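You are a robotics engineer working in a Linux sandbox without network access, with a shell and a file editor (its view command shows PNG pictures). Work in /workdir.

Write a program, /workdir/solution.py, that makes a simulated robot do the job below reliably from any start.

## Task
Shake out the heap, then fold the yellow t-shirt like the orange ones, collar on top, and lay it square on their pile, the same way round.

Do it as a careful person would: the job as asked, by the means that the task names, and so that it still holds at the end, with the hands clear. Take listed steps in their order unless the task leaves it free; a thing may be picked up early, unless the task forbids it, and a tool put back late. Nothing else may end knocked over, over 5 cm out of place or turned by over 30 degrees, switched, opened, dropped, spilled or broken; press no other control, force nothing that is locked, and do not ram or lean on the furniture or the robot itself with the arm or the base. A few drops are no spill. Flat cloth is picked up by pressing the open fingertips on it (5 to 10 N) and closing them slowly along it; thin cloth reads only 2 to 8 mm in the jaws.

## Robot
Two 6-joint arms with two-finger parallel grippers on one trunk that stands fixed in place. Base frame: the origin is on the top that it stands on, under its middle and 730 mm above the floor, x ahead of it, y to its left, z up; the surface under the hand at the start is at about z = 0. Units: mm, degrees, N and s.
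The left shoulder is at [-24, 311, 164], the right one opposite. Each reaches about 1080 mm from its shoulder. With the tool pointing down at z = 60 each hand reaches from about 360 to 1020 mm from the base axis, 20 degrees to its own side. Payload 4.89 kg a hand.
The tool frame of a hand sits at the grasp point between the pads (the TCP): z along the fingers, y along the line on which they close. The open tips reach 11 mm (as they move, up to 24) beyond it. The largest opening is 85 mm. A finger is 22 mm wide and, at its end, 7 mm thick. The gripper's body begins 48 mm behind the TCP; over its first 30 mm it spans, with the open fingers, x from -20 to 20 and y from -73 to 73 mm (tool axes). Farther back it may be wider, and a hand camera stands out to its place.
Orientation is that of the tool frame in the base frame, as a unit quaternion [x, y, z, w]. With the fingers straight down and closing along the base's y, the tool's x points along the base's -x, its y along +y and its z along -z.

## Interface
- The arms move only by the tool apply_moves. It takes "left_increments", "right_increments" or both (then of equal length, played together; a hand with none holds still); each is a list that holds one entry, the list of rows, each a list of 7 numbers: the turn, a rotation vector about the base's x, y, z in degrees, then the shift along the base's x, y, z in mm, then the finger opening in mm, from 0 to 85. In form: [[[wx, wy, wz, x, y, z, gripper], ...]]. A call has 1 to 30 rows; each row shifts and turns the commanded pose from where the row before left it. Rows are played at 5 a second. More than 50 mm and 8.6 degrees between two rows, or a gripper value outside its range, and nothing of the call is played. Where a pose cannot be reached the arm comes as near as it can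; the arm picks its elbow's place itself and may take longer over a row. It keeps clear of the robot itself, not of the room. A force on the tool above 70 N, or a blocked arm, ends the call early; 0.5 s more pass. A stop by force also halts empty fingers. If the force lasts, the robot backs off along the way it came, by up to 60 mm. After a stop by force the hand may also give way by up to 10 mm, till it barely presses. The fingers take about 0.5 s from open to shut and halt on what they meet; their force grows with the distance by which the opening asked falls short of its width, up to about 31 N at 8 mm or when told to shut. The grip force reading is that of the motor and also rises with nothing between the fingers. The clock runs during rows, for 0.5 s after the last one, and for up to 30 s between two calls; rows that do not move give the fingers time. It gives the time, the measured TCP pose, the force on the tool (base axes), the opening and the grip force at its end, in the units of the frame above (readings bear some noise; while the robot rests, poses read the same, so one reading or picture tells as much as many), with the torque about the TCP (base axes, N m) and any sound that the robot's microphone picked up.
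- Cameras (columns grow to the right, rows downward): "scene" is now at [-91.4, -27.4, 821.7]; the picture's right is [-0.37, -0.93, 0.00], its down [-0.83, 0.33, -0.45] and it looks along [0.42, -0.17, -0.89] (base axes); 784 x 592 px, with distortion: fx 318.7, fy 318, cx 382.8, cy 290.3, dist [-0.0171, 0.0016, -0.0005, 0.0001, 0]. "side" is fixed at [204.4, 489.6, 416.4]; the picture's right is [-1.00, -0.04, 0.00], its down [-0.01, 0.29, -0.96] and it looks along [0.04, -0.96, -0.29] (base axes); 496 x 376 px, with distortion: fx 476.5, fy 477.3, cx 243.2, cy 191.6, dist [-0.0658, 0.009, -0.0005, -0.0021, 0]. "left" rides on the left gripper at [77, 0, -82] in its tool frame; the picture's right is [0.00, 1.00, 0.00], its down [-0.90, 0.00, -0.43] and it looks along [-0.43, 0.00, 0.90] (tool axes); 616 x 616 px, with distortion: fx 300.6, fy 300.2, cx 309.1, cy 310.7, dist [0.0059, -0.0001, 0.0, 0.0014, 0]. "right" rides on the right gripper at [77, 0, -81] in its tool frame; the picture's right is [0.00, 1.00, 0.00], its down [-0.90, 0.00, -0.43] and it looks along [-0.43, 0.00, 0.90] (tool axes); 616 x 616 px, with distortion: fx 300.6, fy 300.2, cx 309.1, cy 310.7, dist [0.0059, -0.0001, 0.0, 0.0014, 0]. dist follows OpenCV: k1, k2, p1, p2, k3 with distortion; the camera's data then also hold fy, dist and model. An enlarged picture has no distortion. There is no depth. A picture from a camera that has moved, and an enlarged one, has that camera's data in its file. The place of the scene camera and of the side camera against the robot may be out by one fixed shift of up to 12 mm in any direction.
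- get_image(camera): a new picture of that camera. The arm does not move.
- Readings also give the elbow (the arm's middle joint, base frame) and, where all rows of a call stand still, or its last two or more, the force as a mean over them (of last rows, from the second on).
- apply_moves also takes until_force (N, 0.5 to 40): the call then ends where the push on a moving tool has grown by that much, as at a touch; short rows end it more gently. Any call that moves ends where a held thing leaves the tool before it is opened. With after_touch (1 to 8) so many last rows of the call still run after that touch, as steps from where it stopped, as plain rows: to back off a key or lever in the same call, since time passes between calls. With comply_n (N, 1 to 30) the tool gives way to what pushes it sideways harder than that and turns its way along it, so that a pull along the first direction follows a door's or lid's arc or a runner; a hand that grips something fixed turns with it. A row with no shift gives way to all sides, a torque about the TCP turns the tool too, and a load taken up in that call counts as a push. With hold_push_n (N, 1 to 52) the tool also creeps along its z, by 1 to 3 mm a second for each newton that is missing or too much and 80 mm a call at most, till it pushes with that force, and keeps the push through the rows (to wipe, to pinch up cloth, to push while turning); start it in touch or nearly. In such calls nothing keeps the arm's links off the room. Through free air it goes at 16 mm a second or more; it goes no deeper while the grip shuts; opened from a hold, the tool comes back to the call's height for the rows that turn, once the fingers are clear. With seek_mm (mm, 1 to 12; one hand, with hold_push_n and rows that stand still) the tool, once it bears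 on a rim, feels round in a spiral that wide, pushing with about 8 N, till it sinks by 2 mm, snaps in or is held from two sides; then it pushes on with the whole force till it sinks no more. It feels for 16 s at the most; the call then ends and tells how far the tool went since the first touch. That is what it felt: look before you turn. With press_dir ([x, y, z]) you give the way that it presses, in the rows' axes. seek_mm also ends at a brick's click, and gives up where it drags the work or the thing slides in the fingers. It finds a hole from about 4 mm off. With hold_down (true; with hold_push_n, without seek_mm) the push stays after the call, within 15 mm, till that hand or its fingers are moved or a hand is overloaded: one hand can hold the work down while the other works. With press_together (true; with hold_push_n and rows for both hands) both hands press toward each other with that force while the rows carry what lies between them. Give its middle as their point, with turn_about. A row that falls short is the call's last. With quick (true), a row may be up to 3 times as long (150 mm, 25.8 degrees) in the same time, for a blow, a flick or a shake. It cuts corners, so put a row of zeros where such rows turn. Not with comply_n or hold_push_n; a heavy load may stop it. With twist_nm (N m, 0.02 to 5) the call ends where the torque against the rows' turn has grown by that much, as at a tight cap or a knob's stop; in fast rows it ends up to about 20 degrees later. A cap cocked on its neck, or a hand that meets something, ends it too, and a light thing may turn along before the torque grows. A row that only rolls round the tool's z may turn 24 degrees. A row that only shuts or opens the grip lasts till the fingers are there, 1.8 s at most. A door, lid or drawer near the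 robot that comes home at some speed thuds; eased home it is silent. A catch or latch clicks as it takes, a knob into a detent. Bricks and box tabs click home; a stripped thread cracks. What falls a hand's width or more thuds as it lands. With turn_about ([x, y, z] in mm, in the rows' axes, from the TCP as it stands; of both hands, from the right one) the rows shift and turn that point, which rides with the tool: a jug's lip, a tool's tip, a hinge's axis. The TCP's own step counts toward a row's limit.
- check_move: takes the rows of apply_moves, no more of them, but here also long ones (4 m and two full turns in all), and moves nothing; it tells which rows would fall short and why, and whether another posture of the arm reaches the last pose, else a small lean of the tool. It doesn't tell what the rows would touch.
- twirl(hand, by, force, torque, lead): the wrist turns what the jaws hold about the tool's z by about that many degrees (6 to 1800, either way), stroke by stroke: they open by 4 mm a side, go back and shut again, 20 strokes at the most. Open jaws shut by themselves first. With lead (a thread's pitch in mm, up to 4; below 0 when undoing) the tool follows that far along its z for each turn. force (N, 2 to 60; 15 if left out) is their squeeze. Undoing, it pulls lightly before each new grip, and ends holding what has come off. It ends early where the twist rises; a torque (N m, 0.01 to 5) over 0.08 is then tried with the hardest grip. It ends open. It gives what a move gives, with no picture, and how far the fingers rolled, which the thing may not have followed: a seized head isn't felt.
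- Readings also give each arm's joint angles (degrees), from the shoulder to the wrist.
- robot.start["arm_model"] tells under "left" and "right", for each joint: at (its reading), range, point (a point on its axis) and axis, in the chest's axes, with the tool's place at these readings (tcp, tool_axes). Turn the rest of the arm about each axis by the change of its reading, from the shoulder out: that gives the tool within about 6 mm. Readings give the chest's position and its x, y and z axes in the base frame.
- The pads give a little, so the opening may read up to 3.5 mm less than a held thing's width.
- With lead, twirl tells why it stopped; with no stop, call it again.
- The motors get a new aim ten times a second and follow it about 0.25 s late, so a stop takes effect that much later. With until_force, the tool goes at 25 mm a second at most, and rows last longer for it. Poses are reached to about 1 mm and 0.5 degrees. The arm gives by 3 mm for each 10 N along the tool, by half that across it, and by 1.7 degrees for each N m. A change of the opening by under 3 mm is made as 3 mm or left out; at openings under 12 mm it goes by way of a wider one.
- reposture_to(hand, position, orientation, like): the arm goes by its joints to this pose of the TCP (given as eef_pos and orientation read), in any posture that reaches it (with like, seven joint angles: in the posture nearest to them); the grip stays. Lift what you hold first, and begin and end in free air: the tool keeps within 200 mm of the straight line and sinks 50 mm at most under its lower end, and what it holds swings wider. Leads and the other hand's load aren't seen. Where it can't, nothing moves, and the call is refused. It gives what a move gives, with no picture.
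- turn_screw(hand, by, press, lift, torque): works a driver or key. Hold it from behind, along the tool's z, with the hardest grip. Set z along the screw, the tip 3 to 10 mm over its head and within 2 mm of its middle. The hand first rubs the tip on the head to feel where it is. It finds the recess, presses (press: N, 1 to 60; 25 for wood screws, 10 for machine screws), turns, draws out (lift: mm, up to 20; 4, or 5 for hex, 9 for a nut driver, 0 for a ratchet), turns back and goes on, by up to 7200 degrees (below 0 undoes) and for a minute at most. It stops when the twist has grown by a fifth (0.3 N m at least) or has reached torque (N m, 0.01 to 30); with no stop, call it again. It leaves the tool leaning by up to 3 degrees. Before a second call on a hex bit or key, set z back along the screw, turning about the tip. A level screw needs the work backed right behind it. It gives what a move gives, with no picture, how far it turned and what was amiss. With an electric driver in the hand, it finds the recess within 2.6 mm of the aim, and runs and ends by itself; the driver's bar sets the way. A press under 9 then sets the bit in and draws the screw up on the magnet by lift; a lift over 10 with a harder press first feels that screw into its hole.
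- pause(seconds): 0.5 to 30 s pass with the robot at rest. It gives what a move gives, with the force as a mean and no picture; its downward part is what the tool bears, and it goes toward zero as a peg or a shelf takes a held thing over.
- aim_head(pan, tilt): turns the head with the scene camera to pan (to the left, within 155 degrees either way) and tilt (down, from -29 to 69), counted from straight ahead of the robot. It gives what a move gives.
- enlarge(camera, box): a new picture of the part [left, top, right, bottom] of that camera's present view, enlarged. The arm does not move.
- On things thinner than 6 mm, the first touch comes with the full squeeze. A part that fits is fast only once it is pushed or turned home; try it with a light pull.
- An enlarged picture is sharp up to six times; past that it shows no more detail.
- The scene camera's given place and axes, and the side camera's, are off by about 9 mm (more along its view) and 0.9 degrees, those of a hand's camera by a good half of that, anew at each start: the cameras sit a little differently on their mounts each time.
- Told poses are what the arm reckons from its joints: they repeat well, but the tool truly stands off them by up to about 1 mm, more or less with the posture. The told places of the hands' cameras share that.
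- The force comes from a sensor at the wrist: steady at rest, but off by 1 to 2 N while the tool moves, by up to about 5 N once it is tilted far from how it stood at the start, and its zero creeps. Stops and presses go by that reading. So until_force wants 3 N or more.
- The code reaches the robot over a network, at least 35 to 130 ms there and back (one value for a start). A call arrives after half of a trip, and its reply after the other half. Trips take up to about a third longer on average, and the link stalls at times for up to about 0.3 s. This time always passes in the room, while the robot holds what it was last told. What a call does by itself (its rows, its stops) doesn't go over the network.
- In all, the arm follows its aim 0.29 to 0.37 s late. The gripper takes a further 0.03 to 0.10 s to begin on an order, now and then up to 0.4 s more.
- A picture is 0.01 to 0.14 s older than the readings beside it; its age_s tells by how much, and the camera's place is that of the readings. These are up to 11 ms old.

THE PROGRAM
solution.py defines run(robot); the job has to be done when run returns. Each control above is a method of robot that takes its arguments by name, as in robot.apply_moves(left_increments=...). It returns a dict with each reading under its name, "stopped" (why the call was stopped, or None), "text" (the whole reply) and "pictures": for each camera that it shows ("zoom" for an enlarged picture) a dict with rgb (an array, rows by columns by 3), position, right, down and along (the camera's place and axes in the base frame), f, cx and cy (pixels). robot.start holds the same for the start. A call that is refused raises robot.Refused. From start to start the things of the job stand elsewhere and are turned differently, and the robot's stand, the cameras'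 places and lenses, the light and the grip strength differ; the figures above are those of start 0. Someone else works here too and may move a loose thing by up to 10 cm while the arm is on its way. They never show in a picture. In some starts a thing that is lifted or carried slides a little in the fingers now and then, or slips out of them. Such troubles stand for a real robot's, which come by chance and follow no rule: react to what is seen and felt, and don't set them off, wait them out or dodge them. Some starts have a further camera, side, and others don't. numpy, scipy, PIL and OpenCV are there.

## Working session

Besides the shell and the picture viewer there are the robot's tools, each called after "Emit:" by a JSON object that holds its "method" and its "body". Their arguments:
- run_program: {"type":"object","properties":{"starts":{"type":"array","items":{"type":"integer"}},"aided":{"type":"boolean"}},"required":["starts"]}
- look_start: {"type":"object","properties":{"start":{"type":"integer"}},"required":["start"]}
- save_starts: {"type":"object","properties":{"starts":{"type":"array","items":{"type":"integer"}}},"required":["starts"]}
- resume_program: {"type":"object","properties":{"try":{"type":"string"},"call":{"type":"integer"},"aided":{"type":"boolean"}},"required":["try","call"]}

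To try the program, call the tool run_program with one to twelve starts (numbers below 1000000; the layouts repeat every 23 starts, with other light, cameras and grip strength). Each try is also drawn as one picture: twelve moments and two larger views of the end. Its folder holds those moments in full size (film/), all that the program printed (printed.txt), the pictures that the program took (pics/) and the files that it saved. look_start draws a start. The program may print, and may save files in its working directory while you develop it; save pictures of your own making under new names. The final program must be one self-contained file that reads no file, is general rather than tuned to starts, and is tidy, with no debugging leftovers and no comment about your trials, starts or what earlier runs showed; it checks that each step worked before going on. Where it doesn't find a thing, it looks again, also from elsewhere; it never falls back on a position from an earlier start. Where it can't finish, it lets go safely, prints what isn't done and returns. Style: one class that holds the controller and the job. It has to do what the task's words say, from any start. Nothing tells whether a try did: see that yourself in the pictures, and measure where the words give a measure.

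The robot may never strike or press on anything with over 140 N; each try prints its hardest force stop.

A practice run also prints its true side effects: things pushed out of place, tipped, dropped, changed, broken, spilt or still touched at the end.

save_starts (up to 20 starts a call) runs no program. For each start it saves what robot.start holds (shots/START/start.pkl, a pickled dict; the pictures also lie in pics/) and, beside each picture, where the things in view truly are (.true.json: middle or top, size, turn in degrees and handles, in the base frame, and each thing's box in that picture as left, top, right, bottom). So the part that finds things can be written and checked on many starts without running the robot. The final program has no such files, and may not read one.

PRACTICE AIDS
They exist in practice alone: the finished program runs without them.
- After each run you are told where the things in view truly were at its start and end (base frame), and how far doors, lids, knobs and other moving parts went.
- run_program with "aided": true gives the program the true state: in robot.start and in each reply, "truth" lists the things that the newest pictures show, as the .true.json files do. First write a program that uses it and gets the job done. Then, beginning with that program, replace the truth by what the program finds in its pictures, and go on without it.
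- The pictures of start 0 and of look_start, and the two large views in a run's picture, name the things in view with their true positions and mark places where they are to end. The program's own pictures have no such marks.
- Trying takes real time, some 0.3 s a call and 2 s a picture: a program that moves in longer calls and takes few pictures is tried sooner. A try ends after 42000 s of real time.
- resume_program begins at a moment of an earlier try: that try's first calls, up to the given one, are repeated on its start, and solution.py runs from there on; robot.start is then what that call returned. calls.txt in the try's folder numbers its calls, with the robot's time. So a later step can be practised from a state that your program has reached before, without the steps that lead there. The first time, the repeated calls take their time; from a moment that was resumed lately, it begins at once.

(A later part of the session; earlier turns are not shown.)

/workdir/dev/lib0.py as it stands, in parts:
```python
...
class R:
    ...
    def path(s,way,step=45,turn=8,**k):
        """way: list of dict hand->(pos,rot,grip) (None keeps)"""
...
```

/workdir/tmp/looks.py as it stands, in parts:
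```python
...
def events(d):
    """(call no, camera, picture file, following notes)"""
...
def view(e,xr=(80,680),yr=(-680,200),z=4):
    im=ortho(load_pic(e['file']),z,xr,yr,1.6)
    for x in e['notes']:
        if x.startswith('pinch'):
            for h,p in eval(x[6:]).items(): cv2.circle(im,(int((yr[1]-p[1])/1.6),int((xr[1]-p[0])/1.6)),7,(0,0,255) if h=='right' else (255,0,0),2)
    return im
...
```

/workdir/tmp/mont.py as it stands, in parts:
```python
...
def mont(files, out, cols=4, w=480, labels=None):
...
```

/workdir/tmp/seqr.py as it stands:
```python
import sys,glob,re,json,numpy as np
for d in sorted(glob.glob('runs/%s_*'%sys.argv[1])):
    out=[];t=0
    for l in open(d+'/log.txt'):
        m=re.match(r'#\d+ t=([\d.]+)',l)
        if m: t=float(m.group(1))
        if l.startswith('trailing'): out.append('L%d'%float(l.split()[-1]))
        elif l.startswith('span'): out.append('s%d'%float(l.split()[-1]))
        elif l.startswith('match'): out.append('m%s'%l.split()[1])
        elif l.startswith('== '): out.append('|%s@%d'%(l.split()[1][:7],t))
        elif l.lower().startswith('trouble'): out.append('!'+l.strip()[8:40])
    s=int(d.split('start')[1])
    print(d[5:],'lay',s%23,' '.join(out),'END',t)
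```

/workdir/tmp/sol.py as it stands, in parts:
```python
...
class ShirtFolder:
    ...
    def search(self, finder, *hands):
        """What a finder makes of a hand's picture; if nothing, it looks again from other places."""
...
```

```bash
cd /workdir; cat dev/w2.py; python3 tmp/seqr.py 025; ls runs/025_start55; for s in 55 57 59 65 67 68 69 70 71 73 93 96; do echo "== $s"; grep -E "box|neat|variant" runs/025_start$s/log.txt | cut -c1-260; done
```

```text
# ---- practice harness
import time, traceback, json
class Enough(Exception): pass
VARIANTS=[(15.,5.),(22.,-3.)]
class Exp(ShirtFolder):
    n=0; packets=0
    def note(self,*a):
        with open('log.txt','a') as f: print(*[np.round(x,2).tolist() if isinstance(x,(np.ndarray,float,np.floating)) else x for x in a],file=f)
    def call(self,name,**k):
        t=time.time(); r=super().call(name,**k); self.n+=1
        o={a:b for a,b in k.items() if 'increments' not in a and a!='quick'}
        rows=[len(b[0]) for a,b in k.items() if 'increments' in a][:1]
        text=[l for l in r.get('text','').split('\n') if l and not l.startswith(('left','right','clock','chest','head pan','truth'))]
        self.note(f"#{self.n} t={r.get('clock')} real={time.time()-t:.0f} {name} {rows} {o}", 'STOP '+str(r['stopped']) if r.get('stopped') else '', ' | '.join(text)[:400] if name=='apply_moves' else '')
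        if name=='apply_moves':
            for h in HANDS:
                if h+'_increments' in k: self.note('     ',h,self.pose(h).round().astype(int).tolist(),'F',self.force(h),'gap',self.gap(h))
        if r.get('truth') and name=='get_image':
            self.note('   truth',json.dumps([{a:b for a,b in t.items() if a!='box'} for t in r['truth'] if 'shirt' in t['name']],separators=(',',':')))
        return r
    def pic(self,c): return self.call('get_image',camera=c)['pictures'][c]
    def views(self):
        self.pic('scene')
        if 'side' in self.robot.start['pictures']: self.pic('side')
    def match_pattern(self,shirt):
        m=super().match_pattern(shirt)
        if m: self.note('match',round(m['score']),m['frame'][0].round(),round(heading(m['frame'][1][1]),1))
        return m
    def side_hold(self,*a):
        h=super().side_hold(*a); self.note('hold',h and (h.on_line,h.way,round(h.grasps['left'].turn))); return h
    def pinch(self,grasps,*a,**k):
        self.note('pinch',{h:g.place.round().tolist() for h,g in grasps.items()}); super().pinch(grasps,*a,**k)
    def hang(self,m,h):
        r=super().hang(m,h); self.note('span',r)
        if h!=560: self.pic('scene')
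        return r
    def find_pile(self,p):
        r=super().find_pile(p); self.note('pile',*r); return r
    def find_walls(self,p):
        super().find_walls(p); self.note('walls',self.wall_x,self.wall_y)
    def measure(self,*a):
        b=super().measure(*a); self.note('box',*(b or [None])); return b
    def is_neat(self,s):
        ok=bool(super().is_neat(s)); self.note('neat',ok); return ok
    def align_camera(self,h,p):
        super().align_camera(h,p); self.note('camera',h,self.camera_error[h])
    def shake_and_string_out(self):
        if self.state['clock']>285: raise Enough()
        r=super().shake_and_string_out(); self.note('trailing',*r); return r
    def shake_out(self,*a):
        if self.state['clock']>250: raise Enough()
        self.note('== shake_out',self.state['clock']); super().shake_out(*a)
    def spread(self,*a):
        if self.state['clock']>305: raise Enough()
        self.note('== spread',self.state['clock']); super().spread(*a)
    def unfold(self,*a):
        if self.state['clock']>280: raise Enough()
        self.note('== unfold',self.state['clock']); super().unfold(*a)
    def fold_sides(self,*a):
        self.note('== fold_sides',self.state['clock']); super().fold_sides(*a)
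    def stack(self,strip):
        self.note('== stack',self.state['clock'],INWARD,TAPER); super().stack(strip)
    def vary(self):
        global INWARD, TAPER
        k=int(self.robot.start['pictures']['left']['rgb'].sum())
        INWARD,TAPER=VARIANTS[(k+self.packets)%2]; self.packets+=1
    def survey(self):
        self.vary(); super().survey()
    def waist_grasps(self,path):
        g=super().waist_grasps(path); self.note('waist',[int(g[h].tilts[0]) for h in HANDS]); return g
    def carry(self,path,tilts=None):
        super().carry(path,tilts)
        if tilts:
            self.views()
    def check_pile(self):
        self.note('== check_pile',self.state['clock']); self.note('after pat'); self.views(); self.vary()
        try:
            super().check_pile(); self.note('accepted')
        finally:
            p=self.pose('left')
            for shift in((0,-130,0),(40,-130,-100),(40,0,-100)):
                with contextlib.suppress(Trouble):
                    q=p[:3]+shift; self.move(left=[stop(q[:2],q[2],wish=p[4:6],speed=650)]); self.pic('left'); self.note('stereo',*shift)
        if self.state['clock']<205: raise Trouble('FORCED redo')
    def set_down(self):
        self.note('== set_down',self.state['clock']); self.pic('scene'); super().set_down()
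def run(robot):
    f=Exp(robot)
    try:
        f.run(); print('end',f.state['clock'])
    except Enough: print('cap',f.state['clock'])
    except Exception as e:
        f.note(traceback.format_exc()); print('FAIL',f.state.get('clock'),repr(e)[:100])
025_start55 lay 9 m227 |shake_o@14 L301 L487 |spread@57 s532 m1092 |spread@83 s354 m825 |spread@105 s338 m926 |spread@124 s362 m905 |spread@155 s380 m942 |shake_o@169 L510 |spread@197 s531 m722 |spread@223 s430 m913 |fold_si@250 s455 |unfold@263 |spread@270 s461 m900 |fold_si@294 s455 |stack@305 |check_p@331 END 337.4
025_start57 lay 11 m234 |shake_o@14 L95 L496 |spread@67 s524 m514 |spread@91 s381 m662 |spread@116 s390 m1018 |fold_si@139 s439 |stack@150 |check_p@176 |set_dow@183 m403 |shake_o@184 L479 L512 |spread@245 s542 m980 |spread@270 s385 m924 |fold_si@295 s442 |stack@308 |check_p@330 END 336.9
025_start59 lay 13 m238 |shake_o@14 L281 L483 |spread@54 s529 m1075 |spread@78 s379 m963 |spread@105 s362 m1107 |fold_si@129 s453 |unfold@141 |spread@153 s458 m1010 |fold_si@175 s449 |unfold@187 |spread@199 s466 m985 |fold_si@219 s457 |stack@231 |check_p@253 |set_dow@261 m425 END 262.5
025_start65 lay 19 m232 |shake_o@16 L312 L474 L496 |spread@74 s547 m775 |spread@95 s397 m1015 |fold_si@125 s449 |unfold@136 |spread@157 s481 m876 |fold_si@181 s464 |unfold@194 |spread@201 s450 m928 |spread@223 s407 m502 |spread@249 s409 m856 |fold_si@275 s454 m329 END 287.0
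025_start67 lay 21 m233 |shake_o@15 L438 L426 L442 L419 L494 |spread@113 s544 m1003 |spread@139 s394 m942 |fold_si@162 s446 |stack@174 |check_p@197 END 207.1
025_start68 lay 22 m247 |shake_o@16 L456 L463 L453 L456 |spread@100 s478 m337 |shake_o@113 L460 L534 |spread@162 s580 m952 |spread@190 s392 m973 |fold_si@216 s453 |stack@229 |check_p@250 END 258.1
025_start69 lay 0 m236 |shake_o@15 L458 L440 L478 |spread@81 s497 m323 |shake_o@94 L520 |spread@130 s558 m847 |spread@157 s399 m826 |spread@180 s404 m1157 |fold_si@200 s457 |stack@212 |check_p@235 END 244.6
025_start70 lay 1 m191 |shake_o@17 L303 L488 |spread@56 s525 m451 |spread@75 s363 m538 |shake_o@88 L526 |spread@117 s552 m563 |spread@144 s363 m561 |spread@170 s359 m630 |spread@193 s369 m612 |spread@212 s360 m685 |shake_o@224 L458 L466 L452 END 292.1
025_start71 lay 2 m238 |shake_o@14 L385 L434 L526 |spread@75 s551 m867 |spread@102 s417 m1215 |fold_si@128 s454 |unfold@140 |spread@150 s448 m970 |fold_si@182 s446 |unfold@193 |spread@204 s460 m983 |spread@230 s413 m979 |fold_si@255 s463 |stack@267 |check_p@289 END 295.8
025_start73 lay 4 m200 |shake_o@15 L333 L522 |spread@68 s575 m521 |spread@94 s379 m615 |set_dow@126 m564 |shake_o@128 L487 |spread@156 s511 m662 |spread@181 s402 m635 |spread@205 s389 m729 |spread@234 s393 m706 |spread@257 s393 m602 END 269.1
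025_start93 lay 1 m206 |shake_o@17 L311 L503 |spread@56 s509 m265 |shake_o@68 L473 L522 |spread@109 s546 m447 |spread@133 s340 m557 |spread@152 s324 m721 |spread@169 s333 m639 |spread@188 s337 m638 |shake_o@199 L520 |spread@220 s554 m473 |spread@243 s368 m607 |spread@261 s452 m564 |spread@279 s404 m849 |fold_si@298 s453 END 309.6
025_start96 lay 4 m200 |shake_o@16 L345 L493 |spread@56 s538 m456 |spread@79 s390 m592 |fold_si@102 s459 |unfold@114 |spread@121 s461 m838 |fold_si@146 s453 |stack@157 |check_p@179 |set_dow@186 m350 |shake_o@187 L479 L488 |spread@245 s515 m939 |spread@268 s393 m818 |fold_si@291 s457 |stack@304 |check_p@323 END 330.9
calls.txt
film
film.png
log.txt
pics
printed.txt
solution.py
== 55
box [429.89, -189.06] -91.0 [471.2, 192.0] [18.36, 17.04] 8.46
neat False
box [425.39, -195.12] -89.5 [473.02, 184.16] [10.8, 6.45] 9.54
neat True
box [224.13, 213.51] 14.14 [240.44, 203.68] [12.57, 7.16] 5.79
== 57
box [372.02, -177.69] -88.0 [467.36, 187.02] [13.77, 10.91] 7.47
neat True
box [141.0, 218.43] 5.93 [237.08, 195.97] [15.96, 8.95] 0.02
box [376.51, -175.37] -89.0 [468.92, 199.6] [11.04, 3.9] 13.8
neat True
box [135.54, 214.36] 3.59 [229.93, 213.36] [15.95, 9.76] 5.41
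== 59
box [373.77, -187.28] -90.5 [469.96, 185.71] [10.25, 15.74] 0.37
neat False
box [382.16, -173.87] -93.5 [466.92, 200.1] [23.87, 19.46] 12.99
neat False
box [380.36, -169.36] -92.5 [474.42, 212.71] [23.99, 11.73] 2.59
neat True
box [145.18, 210.99] 4.71 [228.72, 215.03] [19.61, 11.87] 27.05
== 65
box [374.78, -180.95] -89.0 [471.95, 194.4] [12.15, 21.83] 4.91
neat False
box [376.44, -180.84] -93.0 [460.27, 196.91] [25.42, 17.57] 17.49
neat False
box None
== 67
box [374.0, -195.0] -90.0 [470.0, 200.0] [10.0, 6.0] 9.0
neat True
box [160.35, 203.57] -2.11 [233.48, 210.0] [11.24, 3.71] 6.94
== 68
box [434.11, -227.73] -89.0 [473.76, 197.94] [12.48, 12.25] 0.44
neat True
box [217.82, 185.06] 10.0 [237.27, 206.63] [13.3, 7.43] 8.69
== 69
box [432.03, -281.58] -88.5 [475.04, 192.28] [11.72, 11.9] 4.49
neat True
box [242.58, 125.01] 1.07 [236.56, 191.4] [14.2, 3.38] 1.58
== 70
== 71
box [435.7, -297.56] -89.0 [471.66, 187.66] [12.18, 14.49] 3.99
neat False
box [429.75, -293.46] -91.5 [472.26, 190.37] [11.99, 19.49] 0.73
neat False
box [435.46, -287.52] -93.5 [464.56, 207.94] [21.61, 10.46] 9.6
neat True
box [269.05, 103.0] 1.5 [228.34, 198.41] [12.87, 8.4] 9.23
== 73
== 93
box [307.04, -133.59] -88.5 [478.98, 191.7] [12.75, 13.45] 6.43
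neat False
== 96
box [308.13, -144.14] -89.5 [472.02, 188.74] [22.4, 3.47] 5.69
neat False
box [305.56, -159.73] -89.5 [467.5, 195.55] [24.73, 2.96] 5.67
neat True
box [74.21, 197.2] -3.56 [231.32, 197.43] [7.82, 3.68] 1.56
box [312.92, -150.87] -88.5 [470.69, 198.1] [11.14, 4.65] 6.31
neat True
box [71.72, 192.61] -3.94 [226.05, 212.4] [14.52, 6.45] 9.17
```

```bash
cd /workdir; ls tmp/*.py; cat tmp/l24.py; cat tmp/p24.py; cat tmp/common.py; for d in runs/024_*; do echo "== $d"; grep -B1 -E "^neat" $d/log.txt | grep -v '^--' | paste - - | cut -c1-200; done
```

```text
tmp/a24.py
tmp/ax.py
tmp/c24.py
tmp/ch1.py
tmp/ch2.py
tmp/ch3.py
tmp/ch4.py
tmp/ch5.py
tmp/ch6.py
tmp/ch7.py
tmp/ch8.py
tmp/chain.py
tmp/chk.py
tmp/chk2.py
tmp/chk3.py
tmp/chk4.py
tmp/common.py
tmp/cp.py
tmp/dbg.py
tmp/dur.py
tmp/endcrop.py
tmp/ends.py
tmp/fin.py
tmp/fin2.py
tmp/fin3.py
tmp/final0.py
tmp/force.py
tmp/full.py
tmp/gapwho.py
tmp/geo.py
tmp/h24.py
tmp/hold2.py
tmp/holds.py
tmp/l24.py
tmp/late.py
tmp/late2.py
tmp/late3.py
tmp/late4.py
tmp/lay.py
tmp/leans.py
tmp/lib.py
tmp/loc1.py
tmp/looks.py
tmp/looks2.py
tmp/looks3.py
tmp/looks4.py
tmp/mont.py
tmp/mv.py
tmp/o1.py
tmp/p24.py
tmp/pile1.py
tmp/pile2.py
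tmp/pile3.py
tmp/pk.py
tmp/plan1.py
tmp/plan2.py
tmp/plan3.py
tmp/plan4.py
tmp/polish.py
tmp/prof.py
tmp/reach_pile.py
tmp/redo.py
tmp/s0.py
tmp/same.py
tmp/seq.py
tmp/seq2.py
tmp/seq3.py
tmp/seq4.py
tmp/seq5.py
tmp/seq6.py
tmp/seqr.py
tmp/side.py
tmp/sidev.py
tmp/sol.py
tmp/sol_new.py
tmp/solm.py
tmp/st1.py
tmp/stages.py
tmp/t1.py
tmp/t2.py
tmp/t21.py
tmp/tips.py
tmp/tr1.py
tmp/trans.py
tmp/v1.py
tmp/v2.py
tmp/v3.py
tmp/v4.py
tmp/v5.py
tmp/v6.py
tmp/v7.py
tmp/v8.py
tmp/v9.py
tmp/w24.py
tmp/waistmap.py
tmp/wy.py
import sys,re,numpy as np,cv2
sys.path.insert(0,'/workdir/tmp')
from looks import *
run=sys.argv[1]; ims=[];lab=[]
for s in sys.argv[2:]:
    for e in events(f'/workdir/runs/{run}_start{s}'):
        n=' '.join(e['notes'])
        if e['file'] and re.search('match|neat',n) and e['t']>30:
            ims.append(view(e,(20,540),(-720,120))); m=re.search(r'match (\d+)',n); h=re.search(r'hold (\(.*?\)|None)',n)
            lab.append(f"{s} t{e['t']:.0f} "+(m.group(1) if m else 'strip')+' '+(h.group(1) if h else ''))
mont(ims,'/workdir/tmp/m1.png',5,390,lab)
"""each packet seen from the left camera in the true pile frame"""
from common import *
run=sys.argv[1]; ims=[];lab=[]
for d in sorted(glob.glob('/workdir/runs/%s_*'%run)):
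    log=open(d+'/log.txt').read().split('\n'); cam=[x for x in log if x.startswith('camera left')]
    files=[f for f in sorted(glob.glob(d+'/pics/*.png')) if '/000_' not in f]; k=-1
    arm=False; pile=None; var=''
    for i,l in enumerate(log):
        if l.startswith('== stack'): var=' '.join(l.split()[3:])
        if l.startswith('== check_pile'): arm=True
        if l.startswith('   truth'):
            o=[t for t in json.loads(l[9:]) if 'orange' in t['name'] and t['centre'][2]>30]
            if o: pile=o[0]
        if re.match(r"#(\d+) .*get_image",l): k+=1
        if arm and re.match(r"#(\d+) .*get_image.*'left'",l):
            arm=False; p=load_pic(files[k])
            if cam: p['position']=p['position']-[*eval(cam[0].split(' ',2)[2]),0]
            c,a=np.array(pile['centre'][:2]),pile['yaw']+90
            S=0.7; u,v=np.meshgrid(np.arange(165,-165,-S),np.arange(165,-165,-S),indexing='ij')
            P=np.dstack([c+np.stack([u,v],-1)@m.turned(a),np.full(u.shape,60.)])
            x,y=m.ShirtFolder.project(p,P); im=cv2.remap(p['rgb'],x,y,cv2.INTER_CUBIC)[:,:,::-1].copy()
            q=lambda u,v:(int((165-v)/S),int((165-u)/S))
            for g,col in((0,(255,255,0)),(25,(0,0,255))): cv2.rectangle(im,q(122+g,107.5+g),q(-122-g,-107.5-g),col,1)
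            ims.append(im); lab.append(d.split('start')[1]+' '+var+(' ok' if any(x=='accepted' for x in log[i:i+4]) else ' REJ'))
mont(ims,'/workdir/tmp/m1.png',4,440,lab)
import sys,importlib.util,json,pickle,glob,re,numpy as np,cv2
sys.path[:0]=['/workdir/dev','/workdir/tmp']
from geo import *; from mont import mont; from looks import events
spec=importlib.util.spec_from_file_location('sol','/workdir/tmp/sol.py'); m=importlib.util.module_from_spec(spec); spec.loader.exec_module(m)
LAY=json.load(open('/workdir/dev/layouts.json'))
class R:
    def __init__(s,k): s.start=pickle.load(open(f'/workdir/shots/{k if k<26 else k%23}/start.pkl','rb'))
def folder(k):
    f=m.ShirtFolder(R(k)); f.note=lambda *a:None; f.wall_x,f.wall_y=LAY[str(k%23)]['wall']
    for a,b in vars(m.Logged).items():
        if isinstance(b,(int,float)): setattr(f,a,b)
    return f
def pic(e):
    p=load_pic(e['file']); p['last_row']=455; return p
def showmap(f,im,xr,yr):
    (c0,r0),(c1,r1)=f.to_map([[xr[1],yr[1]],[xr[0],yr[0]]]).astype(int); return im[max(r0,0):r1,max(c0,0):c1]
== runs/024_start1013
box [307.99, -151.5] -89.0 [480.05, 190.16] [9.52, 5.87] 1.69	neat True
== runs/024_start12033
box [308.67, -157.88] -88.0 [477.62, 190.03] [13.59, 10.19] 0.37	neat True
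box [320.76, -154.62] -92.0 [479.06, 190.93] [12.45, 5.64] 16.0	neat False
== runs/024_start2050
box [419.67, -219.43] -87.0 [477.13, 186.44] [11.24, 7.5] 0.7	neat True
== runs/024_start47
box [323.89, -148.88] -92.0 [485.15, 186.84] [11.06, 6.19] 6.05	neat True
== runs/024_start50
== runs/024_start5071
box [388.52, -189.07] -89.5 [477.44, 205.08] [16.57, 3.76] 17.71	neat False
box [381.8, -186.64] -91.0 [484.31, 201.62] [12.53, 7.46] 11.39	neat True
== runs/024_start52
box [418.15, -181.04] -87.5 [468.53, 191.38] [15.14, 2.94] 1.84	neat True
== runs/024_start54
box [435.9, -195.05] -87.5 [480.58, 189.05] [12.94, 9.71] 6.1	neat True
box [434.75, -201.83] -88.5 [478.86, 193.6] [13.37, 6.11] 2.7	neat True
== runs/024_start6085
box [380.51, -188.71] -91.5 [478.56, 179.09] [10.89, 12.44] 8.98	neat True
box [373.73, -187.42] -89.0 [479.84, 178.19] [11.74, 9.17] 2.92	neat True
== runs/024_start63
box [420.55, -224.26] -87.5 [473.06, 182.07] [11.38, 6.39] 4.68	neat True
box [427.27, -219.54] -92.5 [472.08, 183.94] [11.21, 3.72] 2.55	neat True
== runs/024_start64
box [380.7, -181.7] -91.0 [471.24, 187.43] [11.81, 3.25] 4.41	neat True
== runs/024_start66
box [419.93, -207.83] -88.0 [459.6, 180.26] [10.6, 5.45] 5.71	neat True
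box [414.87, -202.21] -87.5 [462.52, 187.98] [10.86, 5.29] 8.6	neat True
```

```bash
cd /workdir; cat tmp/looks.py; cat > tmp/s25.py <<'EOF'
"""strips seen from above"""
import sys,re,numpy as np,cv2,glob
sys.path.insert(0,'/workdir/tmp')
from looks import *
ims=[];lab=[]
for run in sys.argv[1:]:
  for d in sorted(glob.glob(f'/workdir/runs/{run}_start*')):
    way=None
    for e in events(d):
        n=' '.join(e['notes'])
        if e['file'] and re.search('neat',n):
            b=re.search(r'box \[(.*?), (.*?)\] (\S+) \[(.*?), (.*?)\] \[(.*?), (.*?)\] (\S+)',n); b=[float(x) for x in b.groups()]
            ims.append(view(e,(b[0]-150,b[0]+150),(b[1]-280,b[1]+280)))
            lab.append(f"{d.split('start')[1]} way{way} w{b[4]:.0f} j{b[5]:.0f},{b[6]:.0f} c{b[7]:.0f} "+re.search(r'neat (\w+)',n).group(1))
        h=re.search(r'hold \(True, (.*?),',n)
        if h: way=h.group(1)
mont(ims,'/workdir/tmp/m1.png',4,480,lab)
EOF
python3 tmp/s25.py 025
```

```text
import sys,re,glob,os,numpy as np,cv2
sys.path.insert(0,'/workdir/tmp')
from geo import *; from mont import mont
def events(d):
    """(call no, camera, picture file, following notes)"""
    L=open(d+'/log.txt').read().split('\n'); ev=[]; files=sorted(glob.glob(d+'/pics/*.png')); files=[f for f in files if not os.path.basename(f).startswith('000')]
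    k=0;t=0
    for i,l in enumerate(L):
        m=re.match(r'#(\d+) t=([\d.]+)',l)
        if m: t=float(m.group(2))
        m=re.match(r"#(\d+) .*get_image.*'camera': '(\w+)'",l)
        if m:
            notes=[]
            for x in L[i+1:]:
                if x.startswith('#'): break
                notes.append(x)
            ev.append(dict(n=int(m.group(1)),cam=m.group(2),file=files[k] if k<len(files) else None,notes=notes,t=t)); k+=1
    return ev
def view(e,xr=(80,680),yr=(-680,200),z=4):
    im=ortho(load_pic(e['file']),z,xr,yr,1.6)
    for x in e['notes']:
        if x.startswith('pinch'):
            for h,p in eval(x[6:]).items(): cv2.circle(im,(int((yr[1]-p[1])/1.6),int((xr[1]-p[0])/1.6)),7,(0,0,255) if h=='right' else (255,0,0),2)
    return im
if __name__=='__main__':
    run=sys.argv[1]; kind=sys.argv[2]; ims=[];lab=[]
    for s in sys.argv[3:]:
        for e in events(f'/workdir/runs/{run}_start{s}'):
            n=' '.join(e['notes'])
            if e['file'] and (('L' in kind and re.search('match|box',n)) or ('T' in kind and 'trailing' in n)):
                ims.append(view(e)); m=re.search(r'match (\d+)',n); lab.append(f"{s} t{e['t']:.0f} "+(m.group(1) if m else 'tr'))
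    mont(ims,'/workdir/tmp/m1.png',5,390,lab)
```

View /workdir/tmp/m1.png

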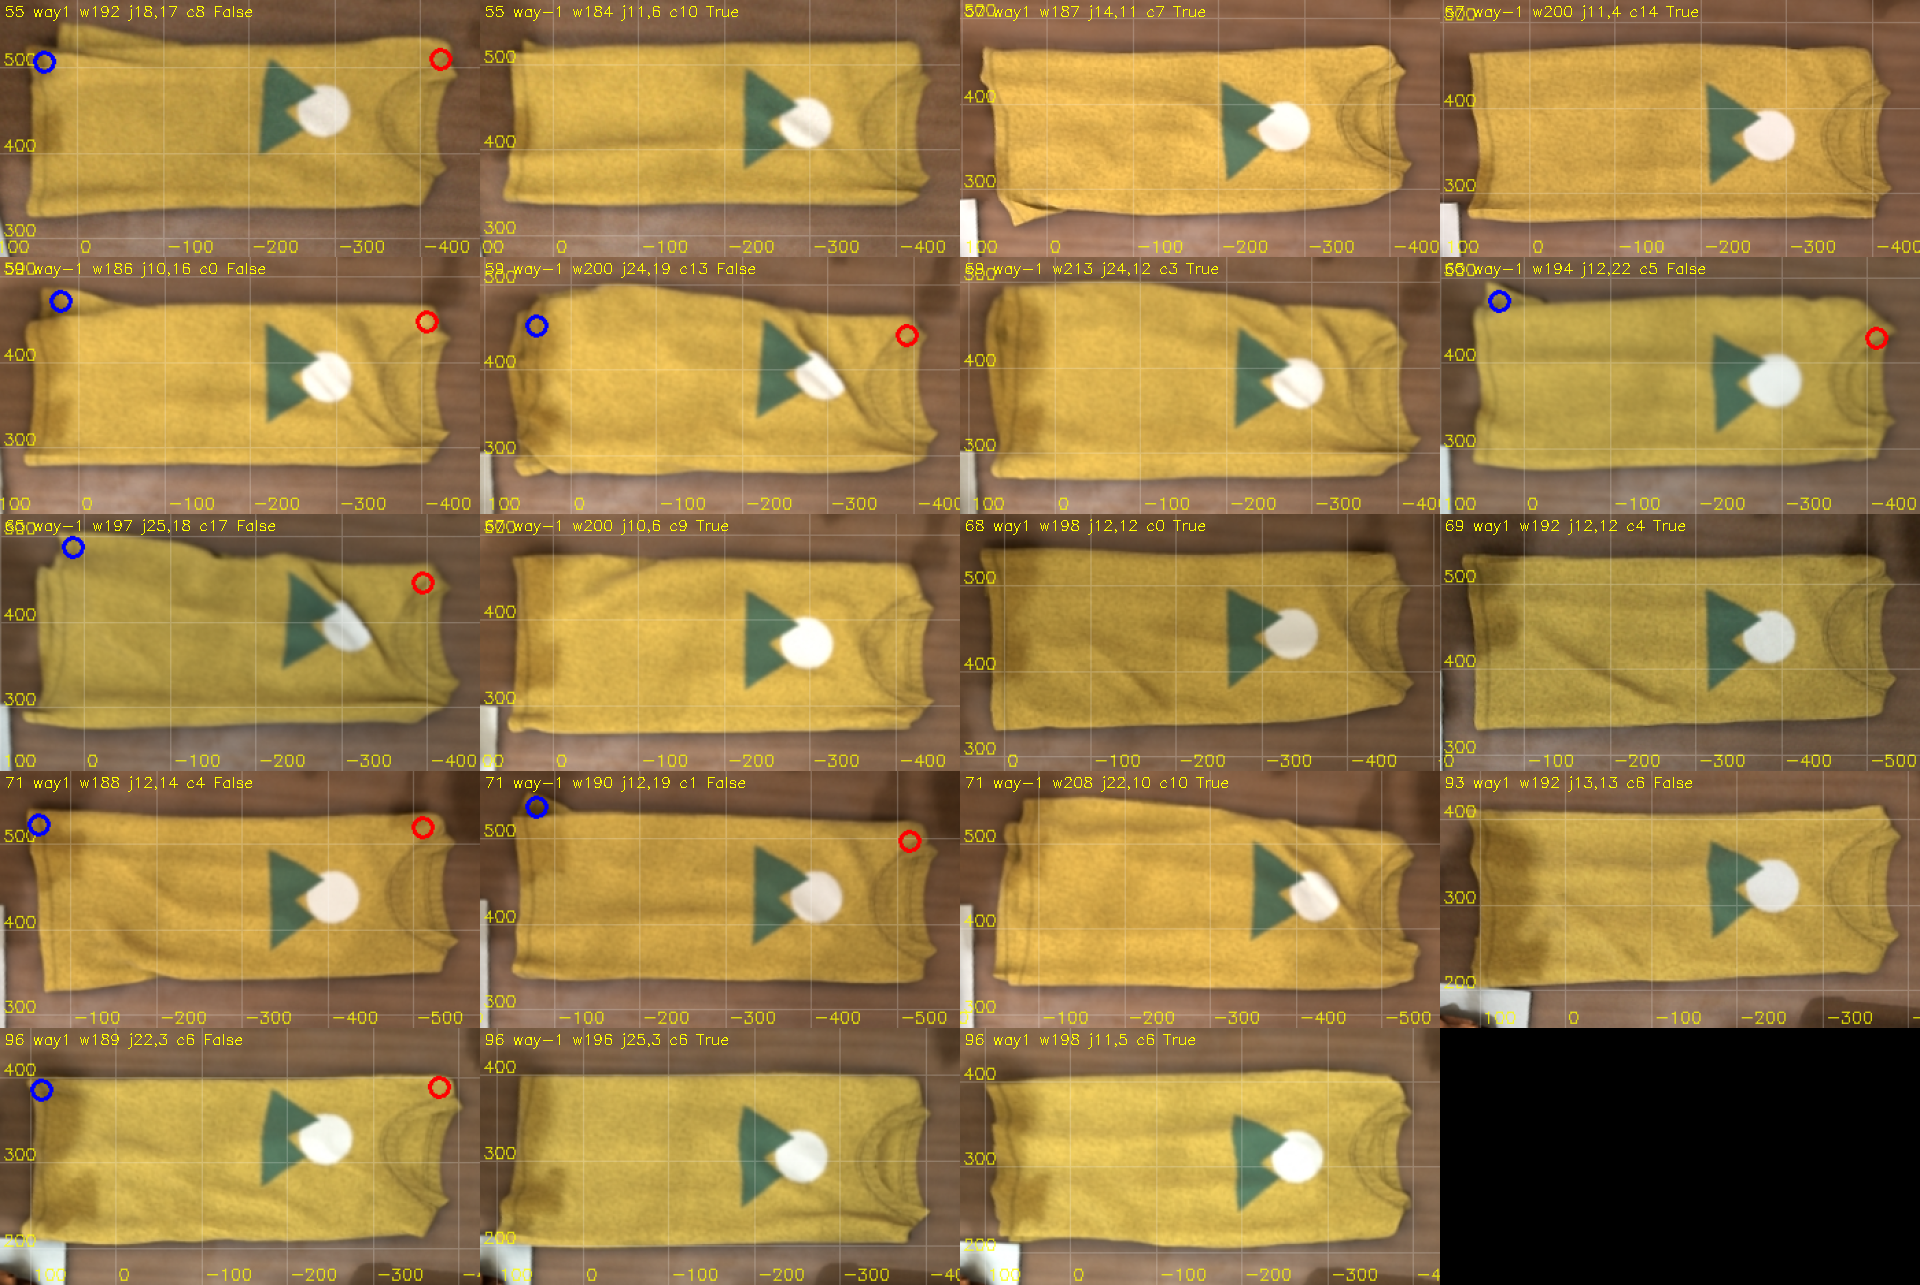

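```bash
cd /workdir; python3 tmp/l24.py 025 59 65 71; cp tmp/m1.png tmp/m2.png; python3 tmp/l24.py 025 70 73 93
```

```text
(no output)
```

View /workdir/tmp/m2.png

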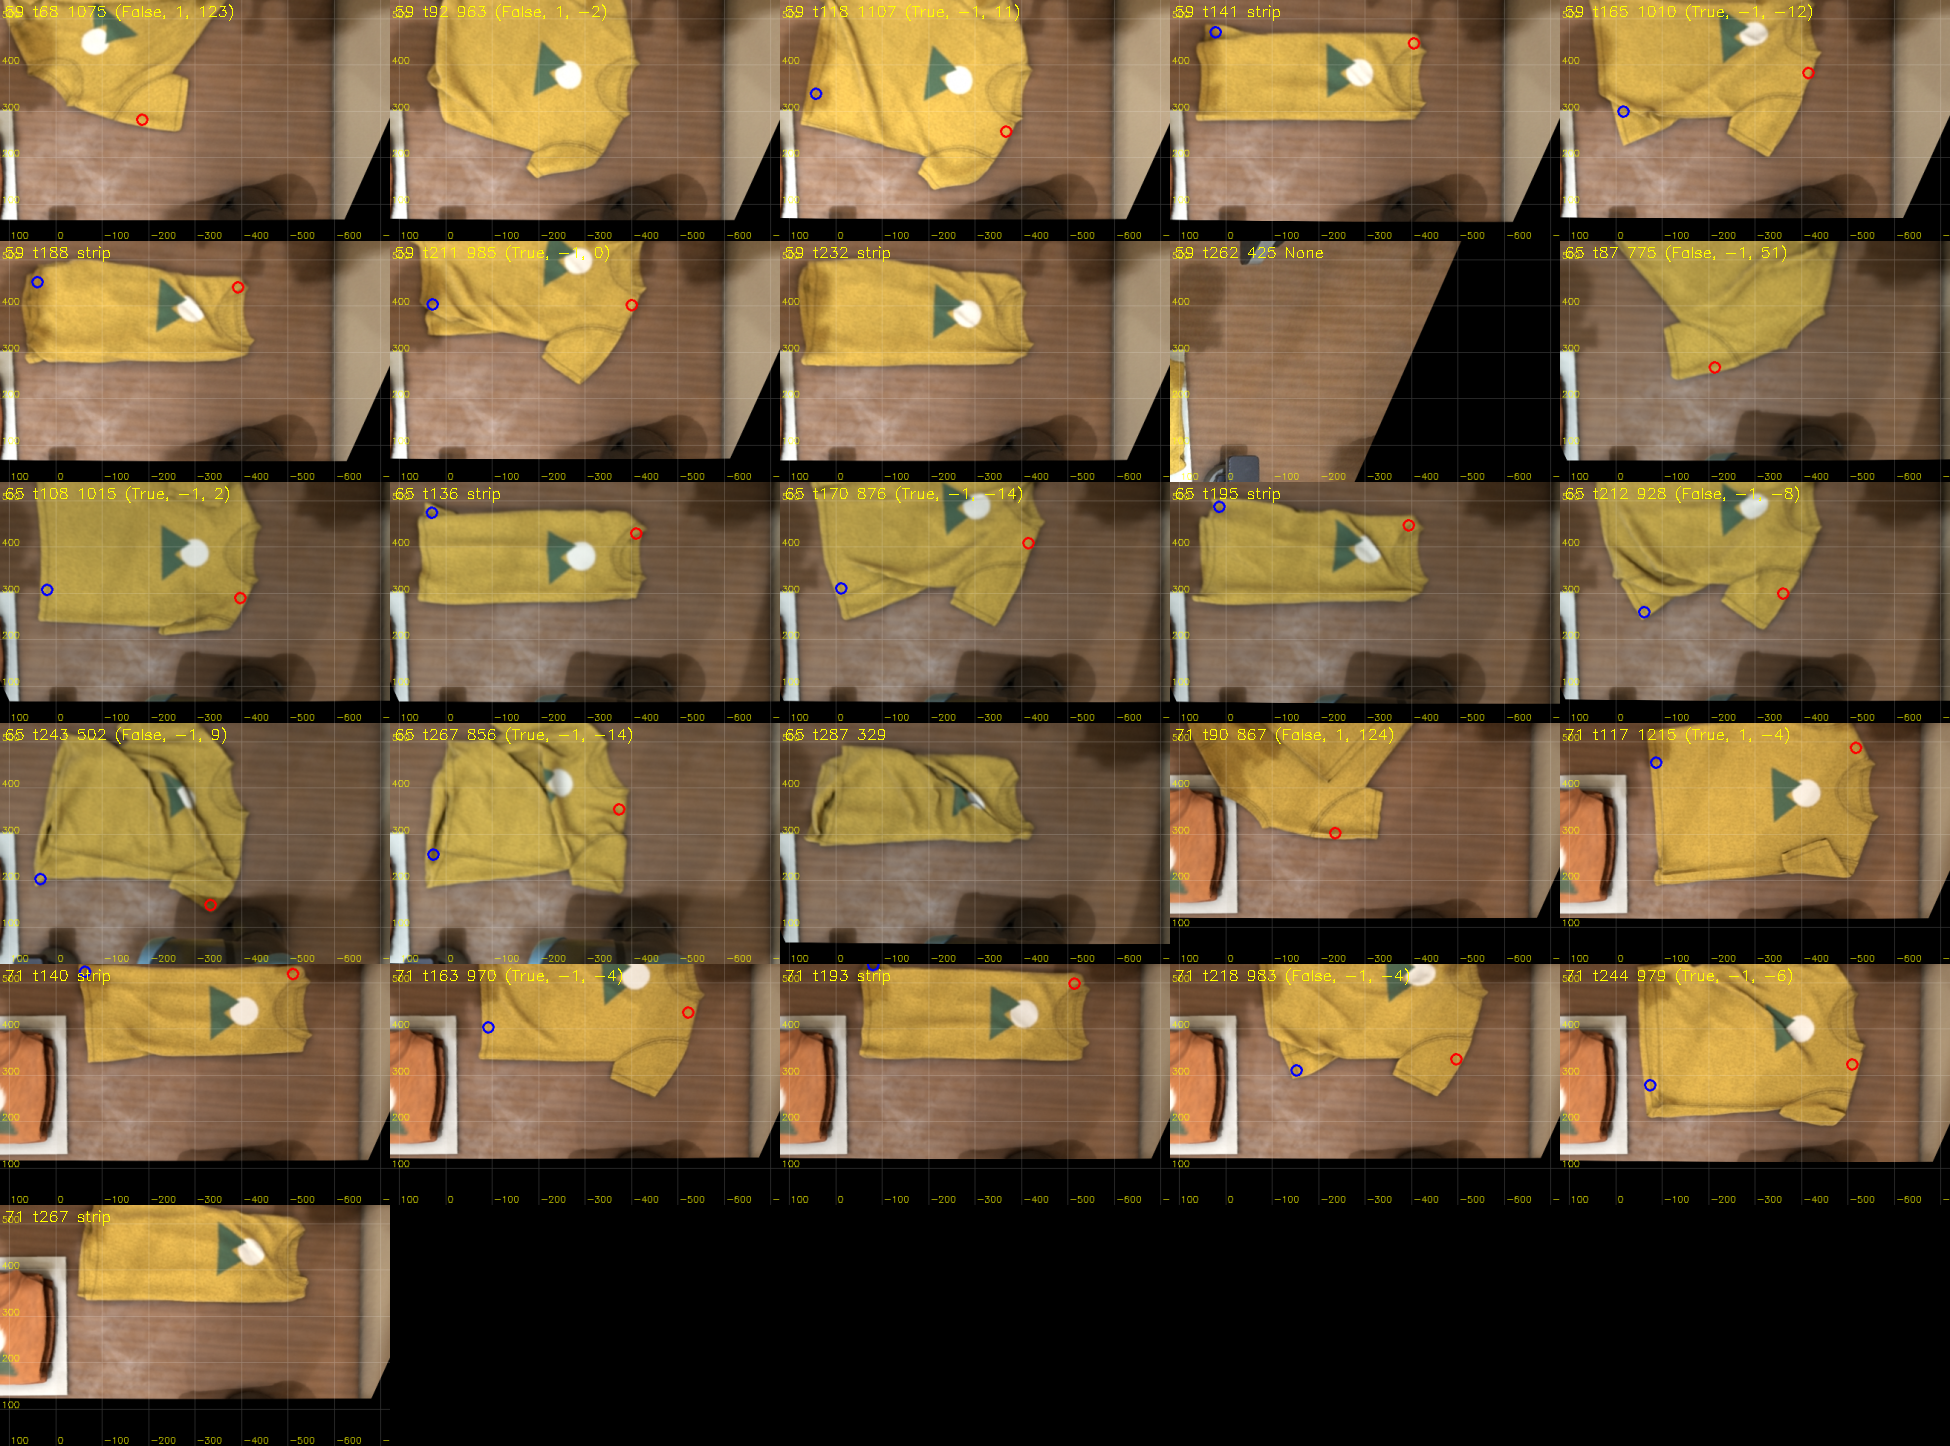

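View /workdir/tmp/m1.png

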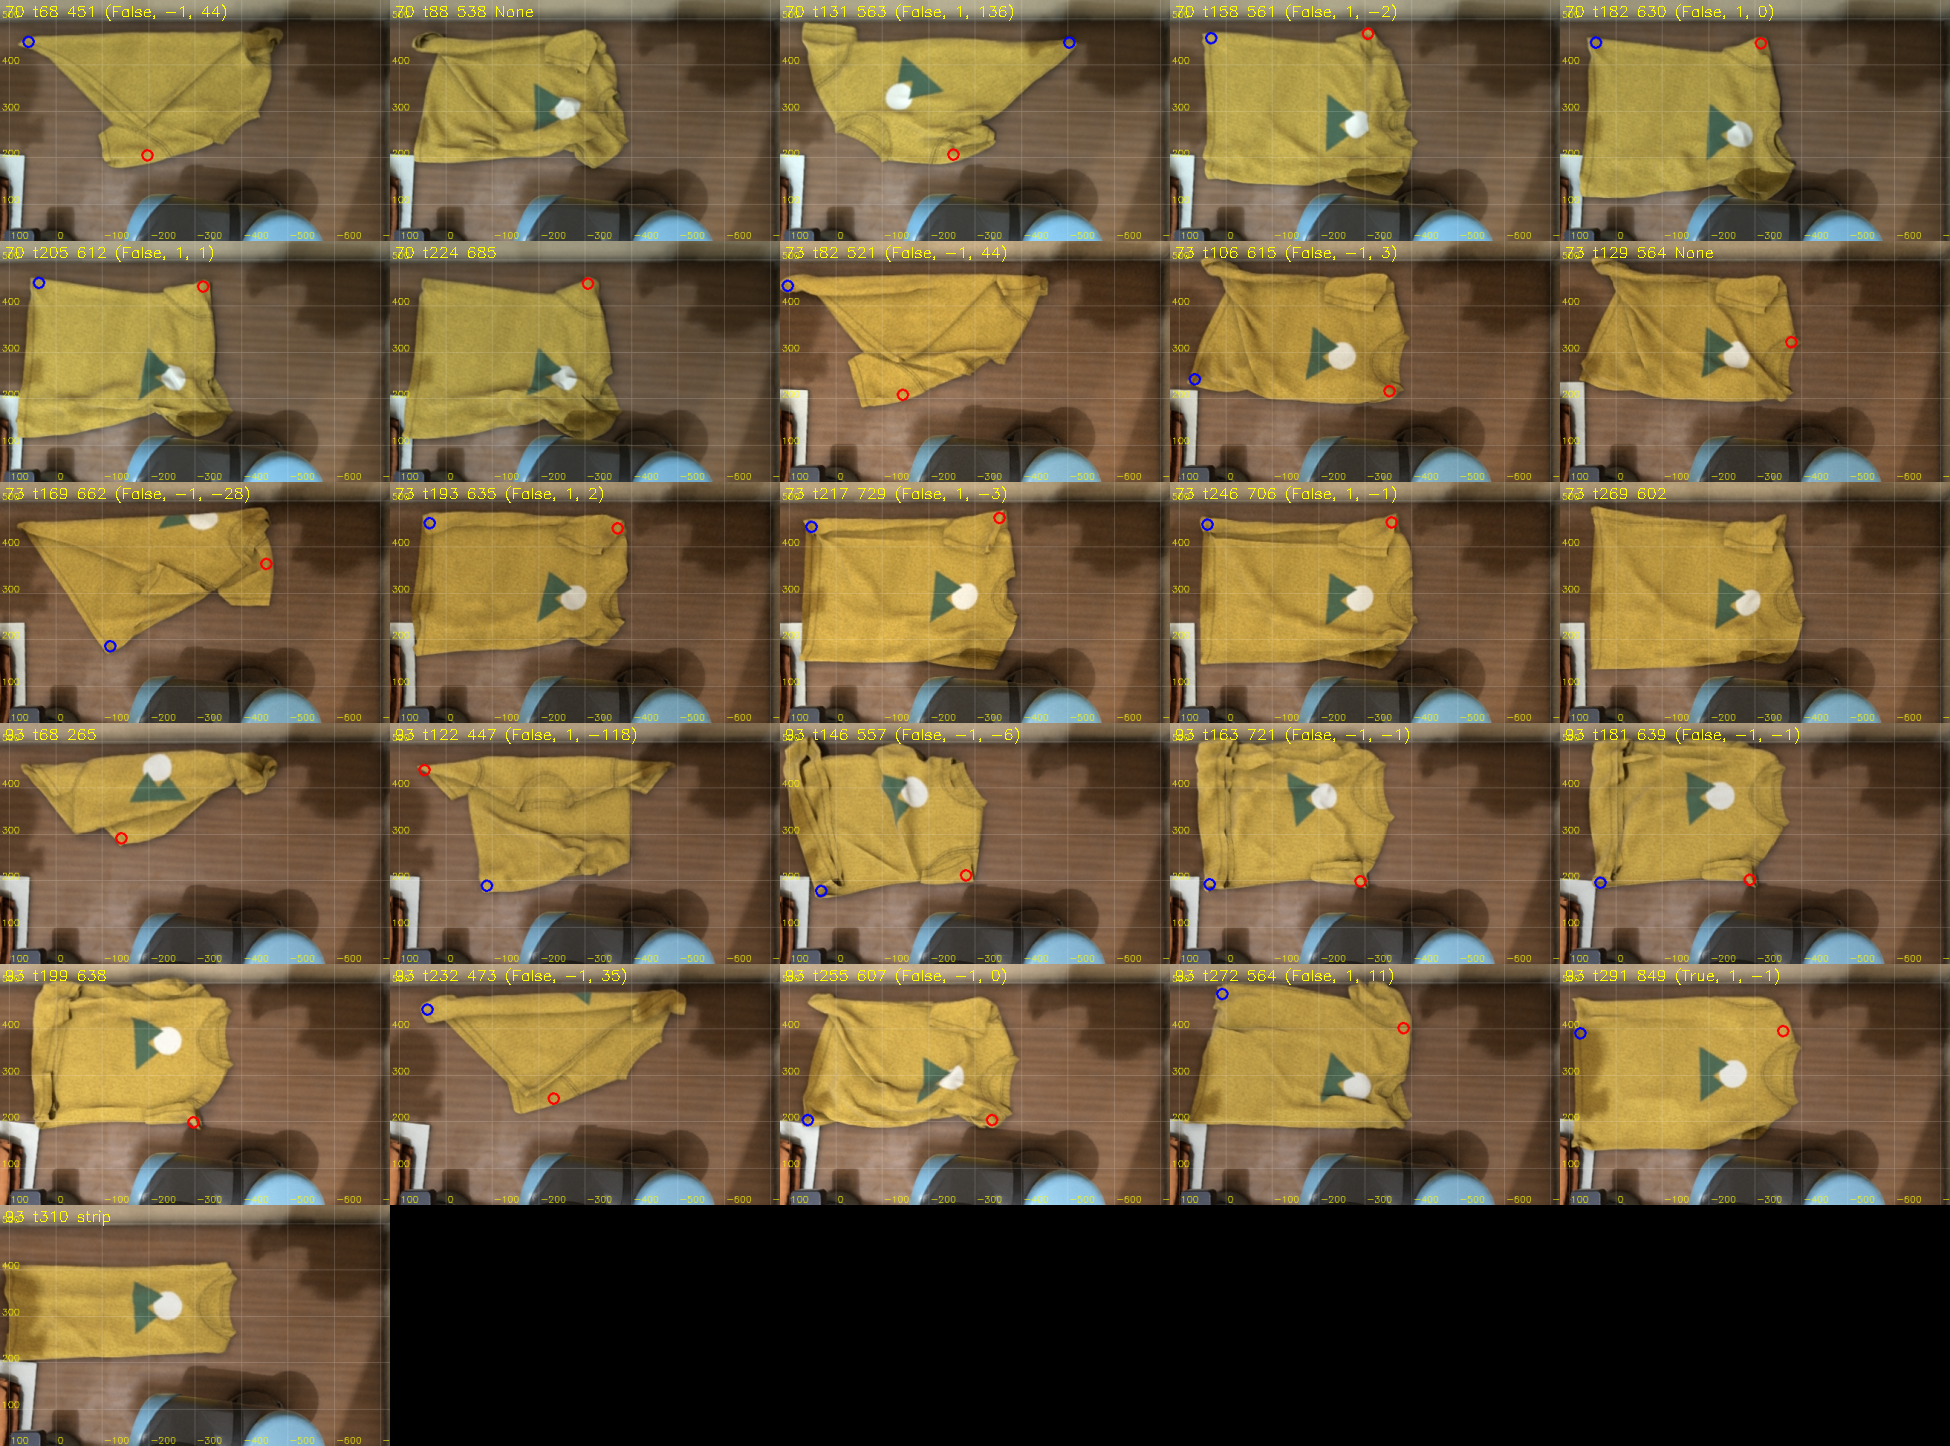

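```bash
cd /workdir; cat tmp/dbg.py; cat tmp/h24.py; cat dev/layouts.json | head -c 900
```

```text
from common import *
import inspect
def setup(d,e):
    k=int(d.split('start')[1]); f=m.ShirtFolder(R(k)); log=open(d+'/log.txt').read().split('\n')
    f.wall_x,f.wall_y=map(float,[x for x in log if x.startswith('walls')][-1].split()[1:])
    pl=[x for x in log if x.startswith('pile')][0]; a=pl.index(']')
    f.pile=(np.array(eval(pl[5:a+1])),float(pl[a+1:].split()[0]),np.array(eval(pl[pl.rindex('['):]))); f.obstacles['pile']=(f.pile[0],145.,47.)
    p=load_pic(e['file']); p['last_row']=455
    cam=[x for x in log if x.startswith('camera '+e['cam'])]
    if cam: p['position']=p['position']-[*eval(cam[0].split(' ',2)[2]),0]
    return f,p
def why(f,shirt,match,side):
    if shirt.sun is None: return 'no sun'
    halves={h:l for h,(l,_) in f.fold_plan().items()}
    (corner,local),fit=f.refit(match,np.array([side*m.HEM,0.]),(20*side,-5),(180*side,130))
    ml=shirt.sun-corner+side*m.HEM*local[0]; _,axes=f.frame(shirt.sun,m.heading(ml)); tip=f.collar_tip(shirt,axes,side)
    if tip is None: return 'no tip'
    sh=f.edge_point(shirt.mask,tip+[side*(halves['right']-m.COLLAR),-22]@axes,axes[1]); hem=f.edge_point(shirt.mask,corner-side*(m.HEM-halves['left'])*local[0],-local[1])
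    outside=shirt.sun+np.array([[side*146,62],[side*161,0]])@axes
    return f"cornerx {corner[0]:.0f} tip {(tip-shirt.sun)@axes[1]:.0f}(>105) sh {sh is not None} hem {hem is not None} fit {fit:.2f}(>.55) len {np.linalg.norm(ml)-340:.0f}(28) par {axes[1]@local[1]:.3f}(.97) ax {abs(axes[0,0]):.2f} out {f.is_cloth(shirt.mask,outside).tolist()}"
if __name__=='__main__':
  for d in sorted(glob.glob('/workdir/runs/024_*')):
    ev=events(d)
    for e in ev:
        n=' '.join(e['notes'])
        if e['file'] and 'hold' in n and e['cam']=='right':
            f,p=setup(d,e); shirt=f.find_shirt(p,4.); match=f.match_pattern(shirt)
            if match is None or abs(match['frame'][1][0,0])<0.85 or shirt.sun is None or match['frame'][1][1,1]>0: continue
            print(d[-10:],'t',round(e['t']),round(match['score']),re.search(r'hold (\(.*?\)|None)',n).group(1))
            for side in(-1,1):
                sg=f.side_grasps(shirt.mask,match,side)
                print('     ',side,why(f,shirt,match,side),'| side',bool(sg), 'corner',f.find_corner(shirt.mask,match,'hem',side) is not None)
from dbg import *
for d in sorted(glob.glob('/workdir/runs/024_*')):
    for e in events(d):
        n=' '.join(e['notes'])
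        if e['file'] and 'hold' in n and e['cam']=='right':
            f,p=setup(d,e); f.state['left_eef_pos']=[f.pile[0][0]+30,f.pile[0][1]-35,454]; shirt=f.find_shirt(p,4.); match=f.match_pattern(shirt); h=f.side_hold(shirt,match)
            old=re.search(r'hold (\(.*?\)|None)',n).group(1); new=h and (h.on_line,h.way,round(h.grasps['left'].turn))
            if old=='None' or not h or eval(old)[:2]!=new[:2] or abs(eval(old)[2]-new[2])>8: print(d[-10:],round(e['t']),round(match['score']),old,'->',new,h and [g.place.round().tolist() for g in h.grasps.values()],h and round(f.pinch_poses(h.grasps,0.)[1]))
{"0": {"wall": [650.0, -660.0], "heap": [283.0, -137.0], "type": "A", "pile": [248.0, 127.0, 2.0]}, "1": {"wall": [500.0, -710.0], "heap": [113.0, -169.0], "type": "B", "pile": [65, 215, -2]}, "2": {"wall": [650.0, -660.0], "heap": [263.0, -119.0], "type": "B", "pile": [274.0, 109.0, 2.0]}, "3": {"wall": [650.0, -660.0], "heap": [263.0, -119.0], "type": "B", "pile": [232.0, 190.0, 0.0]}, "4": {"wall": [500.0, -710.0], "heap": [113.0, -169.0], "type": "B", "pile": [60, 200, 0]}, "5": {"wall": [650.0, -660.0], "heap": [283.0, -137.0], "type": "A", "pile": [241.0, 142.0, 8.0]}, "6": {"wall": [650.0, -660.0], "heap": [283.0, -137.0], "type": "A", "pile": [193, 220, 0]}, "7": {"wall": [650.0, -660.0], "heap": [263.0, -119.0], "type": "B", "pile": [207, 169, 3]}, "8": {"wall": [650.0, -660.0], "heap": [263.0, -119.0], "type": "B", "pile": [230.0, 216.0, -4.0]}, "9": {"wall": [650.0, -660.0], "
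```

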